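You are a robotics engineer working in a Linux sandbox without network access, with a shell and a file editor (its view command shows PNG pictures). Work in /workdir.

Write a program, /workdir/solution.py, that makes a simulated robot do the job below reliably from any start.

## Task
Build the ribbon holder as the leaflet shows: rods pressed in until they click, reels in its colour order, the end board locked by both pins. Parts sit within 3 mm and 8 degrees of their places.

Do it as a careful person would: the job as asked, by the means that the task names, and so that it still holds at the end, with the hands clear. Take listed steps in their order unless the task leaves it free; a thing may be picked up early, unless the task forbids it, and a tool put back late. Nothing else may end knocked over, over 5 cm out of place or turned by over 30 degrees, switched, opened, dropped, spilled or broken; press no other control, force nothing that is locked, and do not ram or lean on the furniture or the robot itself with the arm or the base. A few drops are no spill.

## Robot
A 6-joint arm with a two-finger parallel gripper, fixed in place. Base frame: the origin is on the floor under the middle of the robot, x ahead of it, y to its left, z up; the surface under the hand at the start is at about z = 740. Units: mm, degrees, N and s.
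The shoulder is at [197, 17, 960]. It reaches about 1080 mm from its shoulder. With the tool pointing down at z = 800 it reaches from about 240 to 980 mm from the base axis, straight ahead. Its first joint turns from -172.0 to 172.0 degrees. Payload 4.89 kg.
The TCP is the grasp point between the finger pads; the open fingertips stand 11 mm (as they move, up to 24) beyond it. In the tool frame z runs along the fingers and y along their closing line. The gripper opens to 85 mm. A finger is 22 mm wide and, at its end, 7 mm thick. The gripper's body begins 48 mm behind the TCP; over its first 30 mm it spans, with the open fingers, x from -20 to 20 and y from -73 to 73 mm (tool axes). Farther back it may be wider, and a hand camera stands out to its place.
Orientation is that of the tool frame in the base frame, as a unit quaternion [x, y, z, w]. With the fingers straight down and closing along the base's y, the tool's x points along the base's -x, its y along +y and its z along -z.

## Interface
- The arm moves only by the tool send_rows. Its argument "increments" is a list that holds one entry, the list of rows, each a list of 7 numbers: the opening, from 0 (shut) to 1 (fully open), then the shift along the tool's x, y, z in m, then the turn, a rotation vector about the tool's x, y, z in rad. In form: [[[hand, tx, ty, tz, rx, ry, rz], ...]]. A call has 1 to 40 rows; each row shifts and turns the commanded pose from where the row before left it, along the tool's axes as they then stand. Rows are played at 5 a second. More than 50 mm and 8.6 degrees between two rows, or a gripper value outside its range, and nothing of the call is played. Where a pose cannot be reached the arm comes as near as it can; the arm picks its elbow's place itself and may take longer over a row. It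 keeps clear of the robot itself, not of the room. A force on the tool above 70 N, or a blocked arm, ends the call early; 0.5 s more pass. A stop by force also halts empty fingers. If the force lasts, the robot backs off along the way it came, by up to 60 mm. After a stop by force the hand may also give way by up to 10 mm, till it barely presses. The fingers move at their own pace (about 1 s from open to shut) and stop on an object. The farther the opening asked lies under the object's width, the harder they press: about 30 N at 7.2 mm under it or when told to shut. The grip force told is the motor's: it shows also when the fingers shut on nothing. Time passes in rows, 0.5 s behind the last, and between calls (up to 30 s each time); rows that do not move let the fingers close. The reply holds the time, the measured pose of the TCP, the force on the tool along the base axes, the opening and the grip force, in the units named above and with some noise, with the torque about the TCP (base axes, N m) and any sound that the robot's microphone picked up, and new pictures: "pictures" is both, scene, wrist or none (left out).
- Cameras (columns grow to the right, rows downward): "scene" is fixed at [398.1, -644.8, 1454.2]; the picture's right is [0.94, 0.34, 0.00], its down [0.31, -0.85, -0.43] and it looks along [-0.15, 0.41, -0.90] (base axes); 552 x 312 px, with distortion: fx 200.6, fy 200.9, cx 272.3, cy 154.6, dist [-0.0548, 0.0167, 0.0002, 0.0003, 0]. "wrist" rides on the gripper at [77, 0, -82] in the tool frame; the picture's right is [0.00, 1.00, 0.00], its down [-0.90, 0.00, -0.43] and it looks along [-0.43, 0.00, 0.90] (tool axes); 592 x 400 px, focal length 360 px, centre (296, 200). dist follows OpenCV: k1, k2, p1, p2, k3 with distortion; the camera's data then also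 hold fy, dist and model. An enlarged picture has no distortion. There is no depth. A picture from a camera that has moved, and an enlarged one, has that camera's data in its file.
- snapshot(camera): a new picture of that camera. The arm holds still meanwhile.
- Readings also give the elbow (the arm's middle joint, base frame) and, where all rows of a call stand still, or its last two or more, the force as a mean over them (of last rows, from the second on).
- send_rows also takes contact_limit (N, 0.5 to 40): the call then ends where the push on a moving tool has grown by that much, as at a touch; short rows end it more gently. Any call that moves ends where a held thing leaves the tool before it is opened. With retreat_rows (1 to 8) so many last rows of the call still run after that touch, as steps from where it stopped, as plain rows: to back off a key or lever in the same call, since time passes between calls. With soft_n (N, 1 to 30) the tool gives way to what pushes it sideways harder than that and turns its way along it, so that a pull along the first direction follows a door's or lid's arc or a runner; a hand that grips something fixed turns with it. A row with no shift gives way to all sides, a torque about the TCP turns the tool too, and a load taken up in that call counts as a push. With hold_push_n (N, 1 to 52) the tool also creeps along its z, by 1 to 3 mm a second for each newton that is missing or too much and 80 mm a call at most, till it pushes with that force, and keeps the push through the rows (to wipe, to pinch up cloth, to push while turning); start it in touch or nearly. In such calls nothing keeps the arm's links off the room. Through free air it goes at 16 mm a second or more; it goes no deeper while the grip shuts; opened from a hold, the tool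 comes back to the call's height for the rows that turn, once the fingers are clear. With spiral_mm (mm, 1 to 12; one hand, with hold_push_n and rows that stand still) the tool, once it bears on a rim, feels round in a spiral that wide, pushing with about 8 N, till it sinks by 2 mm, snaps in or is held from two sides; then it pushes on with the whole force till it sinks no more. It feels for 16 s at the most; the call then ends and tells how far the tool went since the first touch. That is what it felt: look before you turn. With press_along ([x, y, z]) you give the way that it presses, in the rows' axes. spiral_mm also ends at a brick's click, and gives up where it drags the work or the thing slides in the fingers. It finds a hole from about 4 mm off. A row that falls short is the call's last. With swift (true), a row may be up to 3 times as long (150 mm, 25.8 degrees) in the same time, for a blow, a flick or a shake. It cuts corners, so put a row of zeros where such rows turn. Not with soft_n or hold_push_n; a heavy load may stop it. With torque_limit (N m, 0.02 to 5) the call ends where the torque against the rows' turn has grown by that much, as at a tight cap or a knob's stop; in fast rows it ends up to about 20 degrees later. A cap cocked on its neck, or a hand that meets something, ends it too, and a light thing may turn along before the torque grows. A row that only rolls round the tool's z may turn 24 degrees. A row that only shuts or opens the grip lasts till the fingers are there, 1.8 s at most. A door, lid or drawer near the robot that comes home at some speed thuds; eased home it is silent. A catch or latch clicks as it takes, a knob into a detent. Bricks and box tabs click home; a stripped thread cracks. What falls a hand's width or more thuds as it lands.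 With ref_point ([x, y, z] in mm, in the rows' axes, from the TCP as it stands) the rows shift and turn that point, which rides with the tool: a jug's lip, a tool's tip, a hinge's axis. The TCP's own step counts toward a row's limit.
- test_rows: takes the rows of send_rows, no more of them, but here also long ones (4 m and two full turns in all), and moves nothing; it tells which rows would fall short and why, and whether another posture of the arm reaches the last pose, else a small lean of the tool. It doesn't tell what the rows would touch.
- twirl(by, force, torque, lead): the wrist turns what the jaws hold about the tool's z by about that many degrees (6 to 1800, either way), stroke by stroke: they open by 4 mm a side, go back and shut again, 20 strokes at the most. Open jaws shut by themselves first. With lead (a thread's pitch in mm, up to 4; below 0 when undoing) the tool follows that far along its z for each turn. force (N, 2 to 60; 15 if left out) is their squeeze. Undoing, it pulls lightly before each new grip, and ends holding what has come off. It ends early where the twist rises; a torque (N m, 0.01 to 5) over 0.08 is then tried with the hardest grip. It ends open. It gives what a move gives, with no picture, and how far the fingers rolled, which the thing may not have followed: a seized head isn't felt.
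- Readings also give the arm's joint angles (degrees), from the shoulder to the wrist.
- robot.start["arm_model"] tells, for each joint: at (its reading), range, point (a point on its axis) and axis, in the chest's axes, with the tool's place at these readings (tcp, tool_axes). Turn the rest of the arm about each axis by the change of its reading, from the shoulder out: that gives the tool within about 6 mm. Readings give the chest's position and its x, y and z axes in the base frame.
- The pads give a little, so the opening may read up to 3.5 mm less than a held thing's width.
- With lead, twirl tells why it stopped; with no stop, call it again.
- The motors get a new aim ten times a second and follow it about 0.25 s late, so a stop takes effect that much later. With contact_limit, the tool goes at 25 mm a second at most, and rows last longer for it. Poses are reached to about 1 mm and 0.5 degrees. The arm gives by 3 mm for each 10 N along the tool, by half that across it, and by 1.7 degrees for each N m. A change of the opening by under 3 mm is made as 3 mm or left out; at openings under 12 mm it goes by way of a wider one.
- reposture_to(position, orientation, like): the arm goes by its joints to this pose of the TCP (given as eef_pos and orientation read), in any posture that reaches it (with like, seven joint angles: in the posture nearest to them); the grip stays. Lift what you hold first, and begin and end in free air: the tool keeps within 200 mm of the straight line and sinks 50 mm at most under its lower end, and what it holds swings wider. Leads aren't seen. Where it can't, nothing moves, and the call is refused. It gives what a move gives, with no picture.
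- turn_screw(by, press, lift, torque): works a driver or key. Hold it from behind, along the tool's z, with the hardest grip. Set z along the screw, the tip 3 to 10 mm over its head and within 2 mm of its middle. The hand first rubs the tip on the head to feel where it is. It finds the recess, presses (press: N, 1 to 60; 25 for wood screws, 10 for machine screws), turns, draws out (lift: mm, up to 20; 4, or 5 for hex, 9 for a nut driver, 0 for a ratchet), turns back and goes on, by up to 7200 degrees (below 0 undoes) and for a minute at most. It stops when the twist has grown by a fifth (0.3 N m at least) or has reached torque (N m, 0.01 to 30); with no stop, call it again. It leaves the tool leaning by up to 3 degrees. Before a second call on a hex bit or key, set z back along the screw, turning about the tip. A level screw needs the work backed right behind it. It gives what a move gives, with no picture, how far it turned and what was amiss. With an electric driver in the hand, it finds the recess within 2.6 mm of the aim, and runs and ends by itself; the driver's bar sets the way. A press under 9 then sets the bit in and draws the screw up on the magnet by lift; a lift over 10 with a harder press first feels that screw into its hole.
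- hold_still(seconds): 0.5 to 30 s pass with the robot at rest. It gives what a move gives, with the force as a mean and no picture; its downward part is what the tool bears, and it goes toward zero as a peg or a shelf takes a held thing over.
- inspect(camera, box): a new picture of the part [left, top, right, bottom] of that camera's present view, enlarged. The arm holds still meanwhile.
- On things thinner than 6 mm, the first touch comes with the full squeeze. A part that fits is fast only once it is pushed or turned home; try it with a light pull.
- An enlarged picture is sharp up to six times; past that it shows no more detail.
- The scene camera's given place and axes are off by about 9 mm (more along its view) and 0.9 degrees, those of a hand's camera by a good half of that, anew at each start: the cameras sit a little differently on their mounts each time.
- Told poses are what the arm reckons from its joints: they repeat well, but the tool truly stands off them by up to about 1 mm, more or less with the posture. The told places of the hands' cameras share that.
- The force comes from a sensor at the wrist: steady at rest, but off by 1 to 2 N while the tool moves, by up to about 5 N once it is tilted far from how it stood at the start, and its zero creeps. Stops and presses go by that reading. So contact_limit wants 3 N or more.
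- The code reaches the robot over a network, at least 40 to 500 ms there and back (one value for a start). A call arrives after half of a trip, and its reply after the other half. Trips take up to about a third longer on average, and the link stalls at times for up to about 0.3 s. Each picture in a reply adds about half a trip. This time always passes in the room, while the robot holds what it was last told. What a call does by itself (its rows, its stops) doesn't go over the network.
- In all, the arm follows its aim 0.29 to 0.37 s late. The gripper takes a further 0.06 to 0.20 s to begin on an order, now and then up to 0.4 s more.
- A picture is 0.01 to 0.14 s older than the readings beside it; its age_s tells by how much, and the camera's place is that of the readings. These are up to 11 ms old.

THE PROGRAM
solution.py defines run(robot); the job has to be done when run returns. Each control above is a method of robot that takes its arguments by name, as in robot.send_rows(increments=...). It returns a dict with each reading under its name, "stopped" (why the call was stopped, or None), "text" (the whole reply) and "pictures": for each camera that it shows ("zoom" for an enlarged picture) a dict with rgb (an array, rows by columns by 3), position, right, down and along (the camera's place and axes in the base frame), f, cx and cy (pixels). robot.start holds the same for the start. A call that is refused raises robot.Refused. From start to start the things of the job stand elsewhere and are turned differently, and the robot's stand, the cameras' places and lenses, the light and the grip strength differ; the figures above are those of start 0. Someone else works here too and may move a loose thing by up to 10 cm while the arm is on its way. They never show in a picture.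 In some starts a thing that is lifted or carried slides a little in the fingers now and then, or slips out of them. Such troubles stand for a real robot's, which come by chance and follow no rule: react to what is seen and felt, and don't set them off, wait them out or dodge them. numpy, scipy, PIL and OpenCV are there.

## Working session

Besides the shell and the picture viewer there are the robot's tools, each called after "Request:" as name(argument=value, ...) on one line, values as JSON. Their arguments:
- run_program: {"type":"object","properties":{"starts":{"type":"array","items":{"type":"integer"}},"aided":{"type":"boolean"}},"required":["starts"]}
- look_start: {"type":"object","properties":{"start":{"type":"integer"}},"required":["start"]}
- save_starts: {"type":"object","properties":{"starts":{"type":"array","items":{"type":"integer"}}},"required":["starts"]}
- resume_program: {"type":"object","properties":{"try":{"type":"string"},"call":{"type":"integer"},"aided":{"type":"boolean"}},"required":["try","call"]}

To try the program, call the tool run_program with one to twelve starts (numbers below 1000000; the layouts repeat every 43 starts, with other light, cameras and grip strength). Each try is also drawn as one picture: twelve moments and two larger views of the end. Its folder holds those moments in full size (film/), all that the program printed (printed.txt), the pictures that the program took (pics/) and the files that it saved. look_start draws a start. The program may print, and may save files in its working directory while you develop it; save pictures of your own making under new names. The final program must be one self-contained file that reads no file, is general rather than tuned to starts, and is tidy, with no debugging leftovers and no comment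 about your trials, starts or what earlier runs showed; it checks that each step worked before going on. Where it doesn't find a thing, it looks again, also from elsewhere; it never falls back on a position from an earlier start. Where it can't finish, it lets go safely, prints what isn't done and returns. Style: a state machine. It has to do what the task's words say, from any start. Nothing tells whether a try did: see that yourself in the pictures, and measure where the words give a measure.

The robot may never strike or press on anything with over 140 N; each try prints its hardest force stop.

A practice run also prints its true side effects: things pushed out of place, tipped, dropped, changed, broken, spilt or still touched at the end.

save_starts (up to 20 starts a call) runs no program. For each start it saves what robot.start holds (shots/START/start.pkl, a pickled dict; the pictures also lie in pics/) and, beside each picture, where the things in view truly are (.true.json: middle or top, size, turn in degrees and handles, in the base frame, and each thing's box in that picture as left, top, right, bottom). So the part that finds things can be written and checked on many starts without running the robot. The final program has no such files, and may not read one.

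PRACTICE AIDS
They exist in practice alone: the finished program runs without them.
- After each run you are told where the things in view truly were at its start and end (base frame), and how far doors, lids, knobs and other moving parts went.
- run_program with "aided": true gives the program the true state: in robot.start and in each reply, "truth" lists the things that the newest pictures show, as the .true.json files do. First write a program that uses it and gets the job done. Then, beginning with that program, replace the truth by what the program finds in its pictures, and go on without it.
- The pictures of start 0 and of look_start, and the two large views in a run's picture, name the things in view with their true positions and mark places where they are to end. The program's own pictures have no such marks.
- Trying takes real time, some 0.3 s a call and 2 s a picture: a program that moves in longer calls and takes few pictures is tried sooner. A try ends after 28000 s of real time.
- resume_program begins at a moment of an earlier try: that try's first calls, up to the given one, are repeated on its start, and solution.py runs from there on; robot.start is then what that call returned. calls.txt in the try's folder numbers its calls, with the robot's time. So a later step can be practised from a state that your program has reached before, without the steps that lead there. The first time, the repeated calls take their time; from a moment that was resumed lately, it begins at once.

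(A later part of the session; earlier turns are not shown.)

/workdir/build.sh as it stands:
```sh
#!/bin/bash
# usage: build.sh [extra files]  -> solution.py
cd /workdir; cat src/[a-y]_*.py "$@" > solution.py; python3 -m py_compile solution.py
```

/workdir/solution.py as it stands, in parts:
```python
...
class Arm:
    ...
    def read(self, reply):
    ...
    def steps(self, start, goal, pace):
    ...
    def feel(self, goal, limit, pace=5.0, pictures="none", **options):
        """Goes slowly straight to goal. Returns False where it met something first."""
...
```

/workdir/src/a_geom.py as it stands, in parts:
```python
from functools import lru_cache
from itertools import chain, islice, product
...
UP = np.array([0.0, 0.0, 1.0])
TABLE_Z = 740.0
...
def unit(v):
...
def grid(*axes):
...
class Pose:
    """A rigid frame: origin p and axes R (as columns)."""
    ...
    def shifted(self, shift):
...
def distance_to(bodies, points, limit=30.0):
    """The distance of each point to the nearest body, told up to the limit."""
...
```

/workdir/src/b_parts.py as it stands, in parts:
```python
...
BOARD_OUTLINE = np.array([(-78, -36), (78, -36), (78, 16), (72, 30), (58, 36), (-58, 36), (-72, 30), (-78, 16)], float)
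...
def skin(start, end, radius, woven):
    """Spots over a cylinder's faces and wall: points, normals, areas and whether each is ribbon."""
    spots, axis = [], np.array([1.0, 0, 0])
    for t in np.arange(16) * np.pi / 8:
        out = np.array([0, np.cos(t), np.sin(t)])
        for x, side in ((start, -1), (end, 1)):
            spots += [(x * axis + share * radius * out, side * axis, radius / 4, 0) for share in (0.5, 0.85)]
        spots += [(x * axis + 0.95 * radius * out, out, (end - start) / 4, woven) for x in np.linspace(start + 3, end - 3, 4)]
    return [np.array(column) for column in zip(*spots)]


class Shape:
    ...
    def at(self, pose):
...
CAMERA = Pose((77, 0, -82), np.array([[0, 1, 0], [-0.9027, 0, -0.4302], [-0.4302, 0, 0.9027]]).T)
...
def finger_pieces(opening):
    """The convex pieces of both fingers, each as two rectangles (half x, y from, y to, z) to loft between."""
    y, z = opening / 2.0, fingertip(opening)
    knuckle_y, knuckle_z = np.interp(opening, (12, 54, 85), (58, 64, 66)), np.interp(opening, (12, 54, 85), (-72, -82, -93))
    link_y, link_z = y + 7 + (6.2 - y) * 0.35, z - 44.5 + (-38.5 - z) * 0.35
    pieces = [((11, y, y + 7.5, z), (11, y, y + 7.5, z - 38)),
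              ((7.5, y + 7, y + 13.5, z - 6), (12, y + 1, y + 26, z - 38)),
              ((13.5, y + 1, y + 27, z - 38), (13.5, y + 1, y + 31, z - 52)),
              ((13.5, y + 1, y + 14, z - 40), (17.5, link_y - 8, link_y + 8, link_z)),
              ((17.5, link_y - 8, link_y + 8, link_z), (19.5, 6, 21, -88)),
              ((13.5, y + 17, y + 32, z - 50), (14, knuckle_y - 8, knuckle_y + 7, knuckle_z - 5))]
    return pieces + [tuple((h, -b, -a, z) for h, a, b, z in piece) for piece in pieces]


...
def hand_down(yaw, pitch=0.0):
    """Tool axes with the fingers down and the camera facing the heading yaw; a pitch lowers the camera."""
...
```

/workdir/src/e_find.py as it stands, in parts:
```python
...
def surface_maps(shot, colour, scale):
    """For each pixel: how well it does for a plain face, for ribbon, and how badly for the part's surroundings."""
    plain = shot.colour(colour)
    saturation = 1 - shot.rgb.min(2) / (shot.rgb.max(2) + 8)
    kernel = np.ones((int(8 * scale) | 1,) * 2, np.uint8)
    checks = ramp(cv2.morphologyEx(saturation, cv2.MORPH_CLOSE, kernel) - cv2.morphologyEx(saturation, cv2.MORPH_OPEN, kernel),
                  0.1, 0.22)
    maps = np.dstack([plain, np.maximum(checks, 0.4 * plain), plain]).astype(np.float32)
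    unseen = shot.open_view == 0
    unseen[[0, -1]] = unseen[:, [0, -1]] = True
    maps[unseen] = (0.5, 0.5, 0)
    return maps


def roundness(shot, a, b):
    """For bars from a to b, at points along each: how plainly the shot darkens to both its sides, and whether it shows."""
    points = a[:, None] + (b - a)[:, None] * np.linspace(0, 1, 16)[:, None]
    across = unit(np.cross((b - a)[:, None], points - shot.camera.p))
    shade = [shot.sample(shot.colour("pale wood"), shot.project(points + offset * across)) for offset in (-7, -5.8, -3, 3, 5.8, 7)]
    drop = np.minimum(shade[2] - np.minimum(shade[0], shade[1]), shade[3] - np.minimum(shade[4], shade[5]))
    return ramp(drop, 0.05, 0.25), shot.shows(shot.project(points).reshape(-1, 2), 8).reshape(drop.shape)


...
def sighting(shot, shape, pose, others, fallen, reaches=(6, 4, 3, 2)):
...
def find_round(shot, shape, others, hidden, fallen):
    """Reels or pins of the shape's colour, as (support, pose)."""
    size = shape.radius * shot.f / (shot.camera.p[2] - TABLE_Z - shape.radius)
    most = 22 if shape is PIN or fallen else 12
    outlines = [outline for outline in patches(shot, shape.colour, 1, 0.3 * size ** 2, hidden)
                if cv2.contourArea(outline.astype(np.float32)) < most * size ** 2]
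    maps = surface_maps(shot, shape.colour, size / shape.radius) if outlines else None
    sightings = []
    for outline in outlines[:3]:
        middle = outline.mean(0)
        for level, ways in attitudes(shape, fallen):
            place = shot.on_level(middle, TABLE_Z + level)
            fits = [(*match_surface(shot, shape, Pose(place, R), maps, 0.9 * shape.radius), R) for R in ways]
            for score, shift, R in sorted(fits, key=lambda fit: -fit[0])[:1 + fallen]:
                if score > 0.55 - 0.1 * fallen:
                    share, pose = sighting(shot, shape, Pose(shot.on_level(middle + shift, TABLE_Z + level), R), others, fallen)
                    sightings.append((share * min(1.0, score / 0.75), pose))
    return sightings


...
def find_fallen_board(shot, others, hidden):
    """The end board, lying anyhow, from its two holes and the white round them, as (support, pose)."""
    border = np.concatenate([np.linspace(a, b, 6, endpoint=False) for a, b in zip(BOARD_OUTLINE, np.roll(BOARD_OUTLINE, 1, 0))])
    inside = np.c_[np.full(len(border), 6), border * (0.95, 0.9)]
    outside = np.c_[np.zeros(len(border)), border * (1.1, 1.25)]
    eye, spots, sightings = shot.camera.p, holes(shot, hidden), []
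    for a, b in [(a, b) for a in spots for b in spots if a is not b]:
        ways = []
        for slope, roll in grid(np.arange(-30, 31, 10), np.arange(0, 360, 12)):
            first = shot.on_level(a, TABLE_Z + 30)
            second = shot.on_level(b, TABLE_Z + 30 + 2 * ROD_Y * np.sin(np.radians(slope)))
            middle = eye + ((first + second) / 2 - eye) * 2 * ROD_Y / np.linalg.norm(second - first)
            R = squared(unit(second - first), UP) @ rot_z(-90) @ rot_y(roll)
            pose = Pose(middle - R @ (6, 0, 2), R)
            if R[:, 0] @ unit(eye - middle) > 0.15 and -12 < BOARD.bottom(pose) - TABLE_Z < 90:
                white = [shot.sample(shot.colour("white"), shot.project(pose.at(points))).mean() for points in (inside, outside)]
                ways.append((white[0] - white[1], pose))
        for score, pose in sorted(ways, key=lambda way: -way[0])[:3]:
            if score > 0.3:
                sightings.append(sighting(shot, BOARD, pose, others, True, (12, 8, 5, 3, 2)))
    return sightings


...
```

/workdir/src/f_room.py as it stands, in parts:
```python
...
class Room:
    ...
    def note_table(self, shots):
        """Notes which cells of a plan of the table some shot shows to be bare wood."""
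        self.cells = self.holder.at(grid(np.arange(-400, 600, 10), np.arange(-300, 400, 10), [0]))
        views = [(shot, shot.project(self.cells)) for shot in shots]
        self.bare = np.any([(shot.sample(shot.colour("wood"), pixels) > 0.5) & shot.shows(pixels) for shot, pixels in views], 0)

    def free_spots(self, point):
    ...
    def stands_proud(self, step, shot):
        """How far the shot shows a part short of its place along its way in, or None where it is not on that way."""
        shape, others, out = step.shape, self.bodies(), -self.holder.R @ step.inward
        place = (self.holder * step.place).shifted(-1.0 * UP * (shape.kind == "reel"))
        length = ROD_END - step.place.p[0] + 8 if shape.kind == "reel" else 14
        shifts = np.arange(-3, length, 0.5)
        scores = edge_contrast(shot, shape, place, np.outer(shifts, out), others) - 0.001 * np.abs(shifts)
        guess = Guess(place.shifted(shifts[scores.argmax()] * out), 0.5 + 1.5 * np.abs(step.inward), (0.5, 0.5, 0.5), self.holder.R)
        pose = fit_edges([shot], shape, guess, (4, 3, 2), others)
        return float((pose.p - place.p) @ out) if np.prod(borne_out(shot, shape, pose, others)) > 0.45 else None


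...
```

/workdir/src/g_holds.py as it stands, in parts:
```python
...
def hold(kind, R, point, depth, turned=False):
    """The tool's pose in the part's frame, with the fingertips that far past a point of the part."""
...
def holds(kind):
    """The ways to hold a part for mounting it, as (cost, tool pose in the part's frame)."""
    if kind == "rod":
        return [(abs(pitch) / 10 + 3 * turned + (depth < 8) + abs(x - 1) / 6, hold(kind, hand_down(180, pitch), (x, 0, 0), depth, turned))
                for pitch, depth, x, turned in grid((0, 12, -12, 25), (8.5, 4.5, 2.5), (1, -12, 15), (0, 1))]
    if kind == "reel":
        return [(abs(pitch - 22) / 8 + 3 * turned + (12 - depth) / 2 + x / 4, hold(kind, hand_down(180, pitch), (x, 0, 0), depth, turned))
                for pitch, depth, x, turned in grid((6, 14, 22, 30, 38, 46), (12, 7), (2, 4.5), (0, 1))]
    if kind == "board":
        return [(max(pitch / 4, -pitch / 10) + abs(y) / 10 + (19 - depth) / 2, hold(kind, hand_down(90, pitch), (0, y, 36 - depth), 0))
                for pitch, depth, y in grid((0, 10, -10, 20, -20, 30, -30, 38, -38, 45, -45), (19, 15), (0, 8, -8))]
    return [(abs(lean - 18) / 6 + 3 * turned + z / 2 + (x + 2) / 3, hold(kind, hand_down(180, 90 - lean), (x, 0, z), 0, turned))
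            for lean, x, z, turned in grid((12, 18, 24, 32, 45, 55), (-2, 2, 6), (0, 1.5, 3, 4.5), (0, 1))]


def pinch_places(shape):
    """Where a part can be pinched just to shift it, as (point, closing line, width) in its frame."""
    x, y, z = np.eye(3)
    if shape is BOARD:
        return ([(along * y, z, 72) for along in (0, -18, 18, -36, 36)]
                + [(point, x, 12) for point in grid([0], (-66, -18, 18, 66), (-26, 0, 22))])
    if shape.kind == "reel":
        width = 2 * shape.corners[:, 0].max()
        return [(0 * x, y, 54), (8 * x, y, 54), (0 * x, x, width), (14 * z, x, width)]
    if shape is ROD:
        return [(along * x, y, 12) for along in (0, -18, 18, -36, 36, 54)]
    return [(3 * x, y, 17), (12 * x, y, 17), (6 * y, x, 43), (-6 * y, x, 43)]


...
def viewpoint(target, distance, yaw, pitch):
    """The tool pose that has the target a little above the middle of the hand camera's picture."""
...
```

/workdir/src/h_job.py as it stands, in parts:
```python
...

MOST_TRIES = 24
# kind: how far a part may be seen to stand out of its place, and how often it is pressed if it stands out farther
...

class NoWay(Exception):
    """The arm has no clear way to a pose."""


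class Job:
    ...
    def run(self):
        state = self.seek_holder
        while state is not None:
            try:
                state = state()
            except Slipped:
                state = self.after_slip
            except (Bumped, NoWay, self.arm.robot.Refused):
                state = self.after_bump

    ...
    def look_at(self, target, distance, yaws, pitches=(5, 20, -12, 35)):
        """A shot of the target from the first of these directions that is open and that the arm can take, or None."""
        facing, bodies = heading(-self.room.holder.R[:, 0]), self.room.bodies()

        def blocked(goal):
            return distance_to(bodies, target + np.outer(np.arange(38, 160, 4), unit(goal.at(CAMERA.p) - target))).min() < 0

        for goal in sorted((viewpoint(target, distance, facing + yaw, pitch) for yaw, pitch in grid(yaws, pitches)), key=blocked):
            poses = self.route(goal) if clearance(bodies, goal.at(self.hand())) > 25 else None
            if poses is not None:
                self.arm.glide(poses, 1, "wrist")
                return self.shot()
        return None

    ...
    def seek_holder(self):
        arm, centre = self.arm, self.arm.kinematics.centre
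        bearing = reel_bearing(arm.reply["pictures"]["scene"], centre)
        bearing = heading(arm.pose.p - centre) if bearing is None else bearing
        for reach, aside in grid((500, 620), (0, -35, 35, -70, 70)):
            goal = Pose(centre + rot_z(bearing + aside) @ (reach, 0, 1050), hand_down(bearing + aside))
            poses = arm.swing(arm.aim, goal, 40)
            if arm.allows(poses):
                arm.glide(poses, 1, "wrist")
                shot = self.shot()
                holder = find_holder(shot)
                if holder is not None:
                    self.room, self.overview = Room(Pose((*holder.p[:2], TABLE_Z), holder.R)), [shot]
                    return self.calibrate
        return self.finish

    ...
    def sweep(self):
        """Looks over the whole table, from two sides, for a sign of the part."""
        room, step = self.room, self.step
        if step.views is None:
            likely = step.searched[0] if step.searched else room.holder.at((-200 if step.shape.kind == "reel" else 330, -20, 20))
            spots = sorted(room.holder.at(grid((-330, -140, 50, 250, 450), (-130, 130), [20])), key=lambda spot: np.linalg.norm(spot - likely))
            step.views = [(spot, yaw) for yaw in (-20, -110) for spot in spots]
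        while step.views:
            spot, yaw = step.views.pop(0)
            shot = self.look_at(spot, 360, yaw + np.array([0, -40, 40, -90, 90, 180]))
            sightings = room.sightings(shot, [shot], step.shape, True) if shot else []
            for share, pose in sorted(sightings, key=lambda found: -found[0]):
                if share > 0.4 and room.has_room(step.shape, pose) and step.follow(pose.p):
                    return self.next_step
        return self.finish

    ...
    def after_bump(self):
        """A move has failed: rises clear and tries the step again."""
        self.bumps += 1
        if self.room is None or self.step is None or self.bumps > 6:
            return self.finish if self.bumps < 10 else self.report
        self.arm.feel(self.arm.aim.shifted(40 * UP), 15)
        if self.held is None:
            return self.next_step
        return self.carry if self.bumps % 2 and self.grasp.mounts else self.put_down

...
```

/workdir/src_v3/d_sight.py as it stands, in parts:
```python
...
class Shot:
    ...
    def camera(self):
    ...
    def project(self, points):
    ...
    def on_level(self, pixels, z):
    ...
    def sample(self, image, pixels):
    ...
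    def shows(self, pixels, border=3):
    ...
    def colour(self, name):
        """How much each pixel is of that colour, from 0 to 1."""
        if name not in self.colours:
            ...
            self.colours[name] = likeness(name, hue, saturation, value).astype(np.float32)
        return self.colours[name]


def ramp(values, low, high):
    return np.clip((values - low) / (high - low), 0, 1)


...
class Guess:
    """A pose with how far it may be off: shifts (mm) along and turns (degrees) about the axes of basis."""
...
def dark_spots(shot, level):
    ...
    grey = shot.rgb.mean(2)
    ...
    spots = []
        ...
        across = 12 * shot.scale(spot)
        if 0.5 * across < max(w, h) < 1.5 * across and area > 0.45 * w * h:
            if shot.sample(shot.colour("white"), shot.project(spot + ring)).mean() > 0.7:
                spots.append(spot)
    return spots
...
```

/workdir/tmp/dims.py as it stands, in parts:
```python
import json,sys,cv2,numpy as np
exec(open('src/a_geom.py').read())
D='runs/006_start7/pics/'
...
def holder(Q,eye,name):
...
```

View /workdir/tmp/a.png

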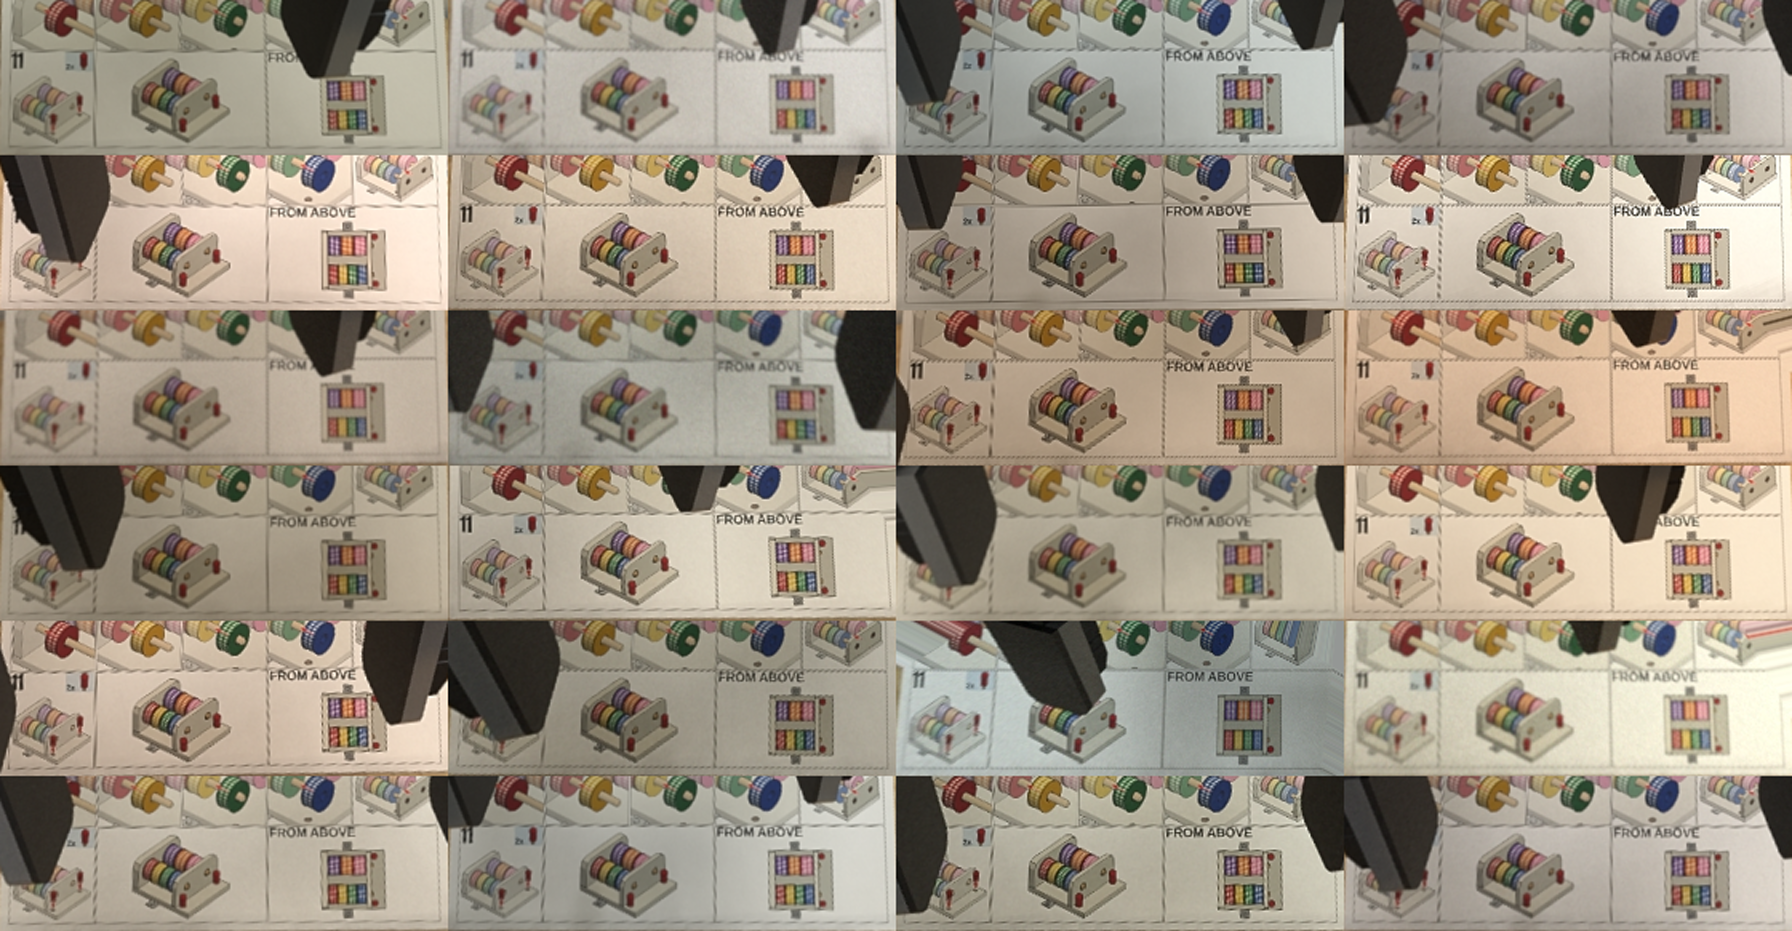

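```bash
cd /workdir && rm -rf src_v4 && cp -r src src_v4 && python3 - <<'E'
def sub(p,pairs):
    p='src/'+p; s=open(p).read()
    for a,b in pairs:
        assert s.count(a)==1,(p,a,s.count(a))
        s=s.replace(a,b)
    open(p,'w').write(s)
sub('a_geom.py',[("from functools import lru_cache",'''"""Builds the ribbon holder as its leaflet shows: two rods, seven reels, the end board and two pins.

All things are found by fitting their shapes to pictures of the hand camera. Each part is looked at
before it is taken, measured in the fingers before it is put in, and looked at again in its place.
Units are mm, degrees and N. The class Job, at the end, is the state machine.
"""
from functools import lru_cache''')])
sub('b_parts.py',[('''        spots += [(x * axis + 0.95 * radius * out, out, (end - start) / 4, woven) for x in np.linspace(start + 3, end - 3, 4)]
''','''        for x in np.linspace(start + 3, end - 3, 4):
            spots.append((x * axis + 0.95 * radius * out, out, (end - start) / 4, woven))
'''),
('''    knuckle_y, knuckle_z = np.interp(opening, (12, 54, 85), (58, 64, 66)), np.interp(opening, (12, 54, 85), (-72, -82, -93))
''','''    knuckle_y, knuckle_z = (np.interp(opening, (12, 54, 85), values) for values in ((58, 64, 66), (-72, -82, -93)))
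''')])
sub('e_find.py',[('''    checks = ramp(cv2.morphologyEx(saturation, cv2.MORPH_CLOSE, kernel) - cv2.morphologyEx(saturation, cv2.MORPH_OPEN, kernel),
                  0.1, 0.22)
''','''    most, least = (cv2.morphologyEx(saturation, operation, kernel) for operation in (cv2.MORPH_CLOSE, cv2.MORPH_OPEN))
    checks = ramp(most - least, 0.1, 0.22)
'''),
('''    shade = [shot.sample(shot.colour("pale wood"), shot.project(points + offset * across)) for offset in (-7, -5.8, -3, 3, 5.8, 7)]
''','''    shade = [shot.sample(shot.colour("pale wood"), shot.project(points + offset * across))
             for offset in (-7, -5.8, -3, 3, 5.8, 7)]
'''),
('''                    share, pose = sighting(shot, shape, Pose(shot.on_level(middle + shift, TABLE_Z + level), R), others, fallen)
''','''                    start = Pose(shot.on_level(middle + shift, TABLE_Z + level), R)
                    share, pose = sighting(shot, shape, start, others, fallen)
'''),
('''    border = np.concatenate([np.linspace(a, b, 6, endpoint=False) for a, b in zip(BOARD_OUTLINE, np.roll(BOARD_OUTLINE, 1, 0))])
''','''    border = np.linspace(BOARD_OUTLINE, np.roll(BOARD_OUTLINE, 1, 0), 6, endpoint=False).reshape(-1, 2)
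'''),
('''                white = [shot.sample(shot.colour("white"), shot.project(pose.at(points))).mean() for points in (inside, outside)]
                ways.append((white[0] - white[1], pose))
''','''                ways.append((shot.whiteness(pose.at(inside)) - shot.whiteness(pose.at(outside)), pose))
''')])
sub('d_sight.py',[('''        return self.colours[name]

''','''        return self.colours[name]

    def whiteness(self, points):
        return self.sample(self.colour("white"), self.project(points)).mean()

'''),
('''            if shot.sample(shot.colour("white"), shot.project(spot + ring)).mean() > 0.7:
''','''            if shot.whiteness(spot + ring) > 0.7:
'''),
('''            white = [shot.sample(shot.colour("white"), shot.project(pose.at(points))).mean() for points in (inside, outside)]
            if white[0] > 0.75 and white[1] < 0.5:
''','''            if shot.whiteness(pose.at(inside)) > 0.75 and shot.whiteness(pose.at(outside)) < 0.5:
''')])
sub('f_room.py',[('''        views = [(shot, shot.project(self.cells)) for shot in shots]
        self.bare = np.any([(shot.sample(shot.colour("wood"), pixels) > 0.5) & shot.shows(pixels) for shot, pixels in views], 0)
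''','''        self.bare = np.zeros(len(self.cells), bool)
        for shot in shots:
            pixels = shot.project(self.cells)
            self.bare |= (shot.sample(shot.colour("wood"), pixels) > 0.5) & shot.shows(pixels)
'''),
('''        guess = Guess(place.shifted(shifts[scores.argmax()] * out), 0.5 + 1.5 * np.abs(step.inward), (0.5, 0.5, 0.5), self.holder.R)
''','''        start = place.shifted(shifts[scores.argmax()] * out)
        guess = Guess(start, 0.5 + 1.5 * np.abs(step.inward), (0.5, 0.5, 0.5), self.holder.R)
''')])
s=open('src/g_holds.py').read()
old=s[s.index('    if kind == "rod":\n        return [(abs(pitch) / 10'):s.index("def pinch_places")]
sub('g_holds.py',[(old,'''    if kind == "rod":
        return [(abs(pitch) / 10 + 3 * turned + (depth < 8) + abs(x - 1) / 6,
                 hold(kind, hand_down(180, pitch), (x, 0, 0), depth, turned))
                for pitch, depth, x, turned in grid((0, 12, -12, 25), (8.5, 4.5, 2.5), (1, -12, 15), (0, 1))]
    if kind == "reel":
        return [(abs(pitch - 22) / 8 + 3 * turned + (12 - depth) / 2 + x / 4,
                 hold(kind, hand_down(180, pitch), (x, 0, 0), depth, turned))
                for pitch, depth, x, turned in grid((6, 14, 22, 30, 38, 46), (12, 7), (2, 4.5), (0, 1))]
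    if kind == "board":
        return [(max(pitch / 4, -pitch / 10) + abs(y) / 10 + (19 - depth) / 2,
                 hold(kind, hand_down(90, pitch), (0, y, 36 - depth), 0))
                for pitch, depth, y in grid((0, 10, -10, 20, -20, 30, -30, 38, -38, 45, -45), (19, 15), (0, 8, -8))]
    return [(abs(lean - 18) / 6 + 3 * turned + z / 2 + (x + 2) / 3,
             hold(kind, hand_down(180, 90 - lean), (x, 0, z), 0, turned))
            for lean, x, z, turned in grid((12, 18, 24, 32, 45, 55), (-2, 2, 6), (0, 1.5, 3, 4.5), (0, 1))]


''')])
sub('h_job.py',[('''        for goal in sorted((viewpoint(target, distance, facing + yaw, pitch) for yaw, pitch in grid(yaws, pitches)), key=blocked):
''','''        goals = [viewpoint(target, distance, facing + yaw, pitch) for yaw, pitch in grid(yaws, pitches)]
        for goal in sorted(goals, key=blocked):
'''),
('''            return distance_to(bodies, target + np.outer(np.arange(38, 160, 4), unit(goal.at(CAMERA.p) - target))).min() < 0
''','''            sight = np.outer(np.arange(38, 160, 4), unit(goal.at(CAMERA.p) - target))
            return distance_to(bodies, target + sight).min() < 0
'''),
('''            likely = step.searched[0] if step.searched else room.holder.at((-200 if step.shape.kind == "reel" else 330, -20, 20))
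            spots = sorted(room.holder.at(grid((-330, -140, 50, 250, 450), (-130, 130), [20])), key=lambda spot: np.linalg.norm(spot - likely))
            step.views = [(spot, yaw) for yaw in (-20, -110) for spot in spots]
''','''            first = (step.searched or [room.holder.at((-200 if step.shape.kind == "reel" else 330, -20, 20))])[0]
            spots = room.holder.at(grid((-330, -140, 50, 250, 450), (-130, 130), [20]))
            spots = spots[np.argsort(np.linalg.norm(spots - first, axis=1))]
            step.views = [(spot, yaw) for yaw in (-20, -110) for spot in spots]
'''),
('''            except (Bumped, NoWay, self.arm.robot.Refused):
''','''            except (Bumped, NoWay, self.arm.robot.Refused, *UNUSABLE_FIT):
'''),
('''

class NoWay(Exception):''','''# what a fit raises where a picture shows too little of a shape
UNUSABLE_FIT = (ValueError, IndexError, cv2.error)


class NoWay(Exception):'''),
('''        """A move has failed: rises clear and tries the step again."""
        self.bumps += 1
        if self.room is None or self.step is None or self.bumps > 6:
            return self.finish if self.bumps < 10 else self.report
        self.arm.feel(self.arm.aim.shifted(40 * UP), 15)
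        if self.held is None:
            return self.next_step
''','''        """A move or a look has failed: rises clear and tries the step again."""
        self.bumps += 1
        if self.bumps > MOST_BUMPS:
            return self.finish if self.bumps < MOST_BUMPS + 4 else self.report
        self.arm.feel(self.arm.aim.shifted(40 * UP), 15)
        if self.held is None:
            return self.next_step if self.steps[0].tries else self.seek_holder
'''),
("MOST_TRIES = 24","MOST_TRIES, MOST_BUMPS = 24, 8")])
E
./build.sh; awk 'length>122{print FILENAME": "FNR": "length}' src/*.py; python3 -m pyflakes solution.py 2>&1 | head; ./build.sh tmp/tail.py
```

```text
src/d_sight.py: 180: 125
src/e_find.py: 49: 123
src/g_holds.py: 17: 123
src/h_job.py: 53: 123
src/h_job.py: 69: 123
src/h_job.py: 156: 124
src/h_job.py: 200: 123
src/h_job.py: 201: 123
src/h_job.py: 260: 124
python3.13: No module named pyflakes
```

```bash
cd /workdir && sed -i 's/reel_bearing(arm.reply\["pictures"\]\["scene"\], centre)/reel_bearing(arm.robot.start["pictures"]["scene"], centre)/' src/h_job.py && ./build.sh tmp/tail.py && grep -n "reel_bearing" solution.py
```

```text
778:def reel_bearing(picture, centre):
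1661:        bearing = reel_bearing(arm.robot.start["pictures"]["scene"], centre)
```

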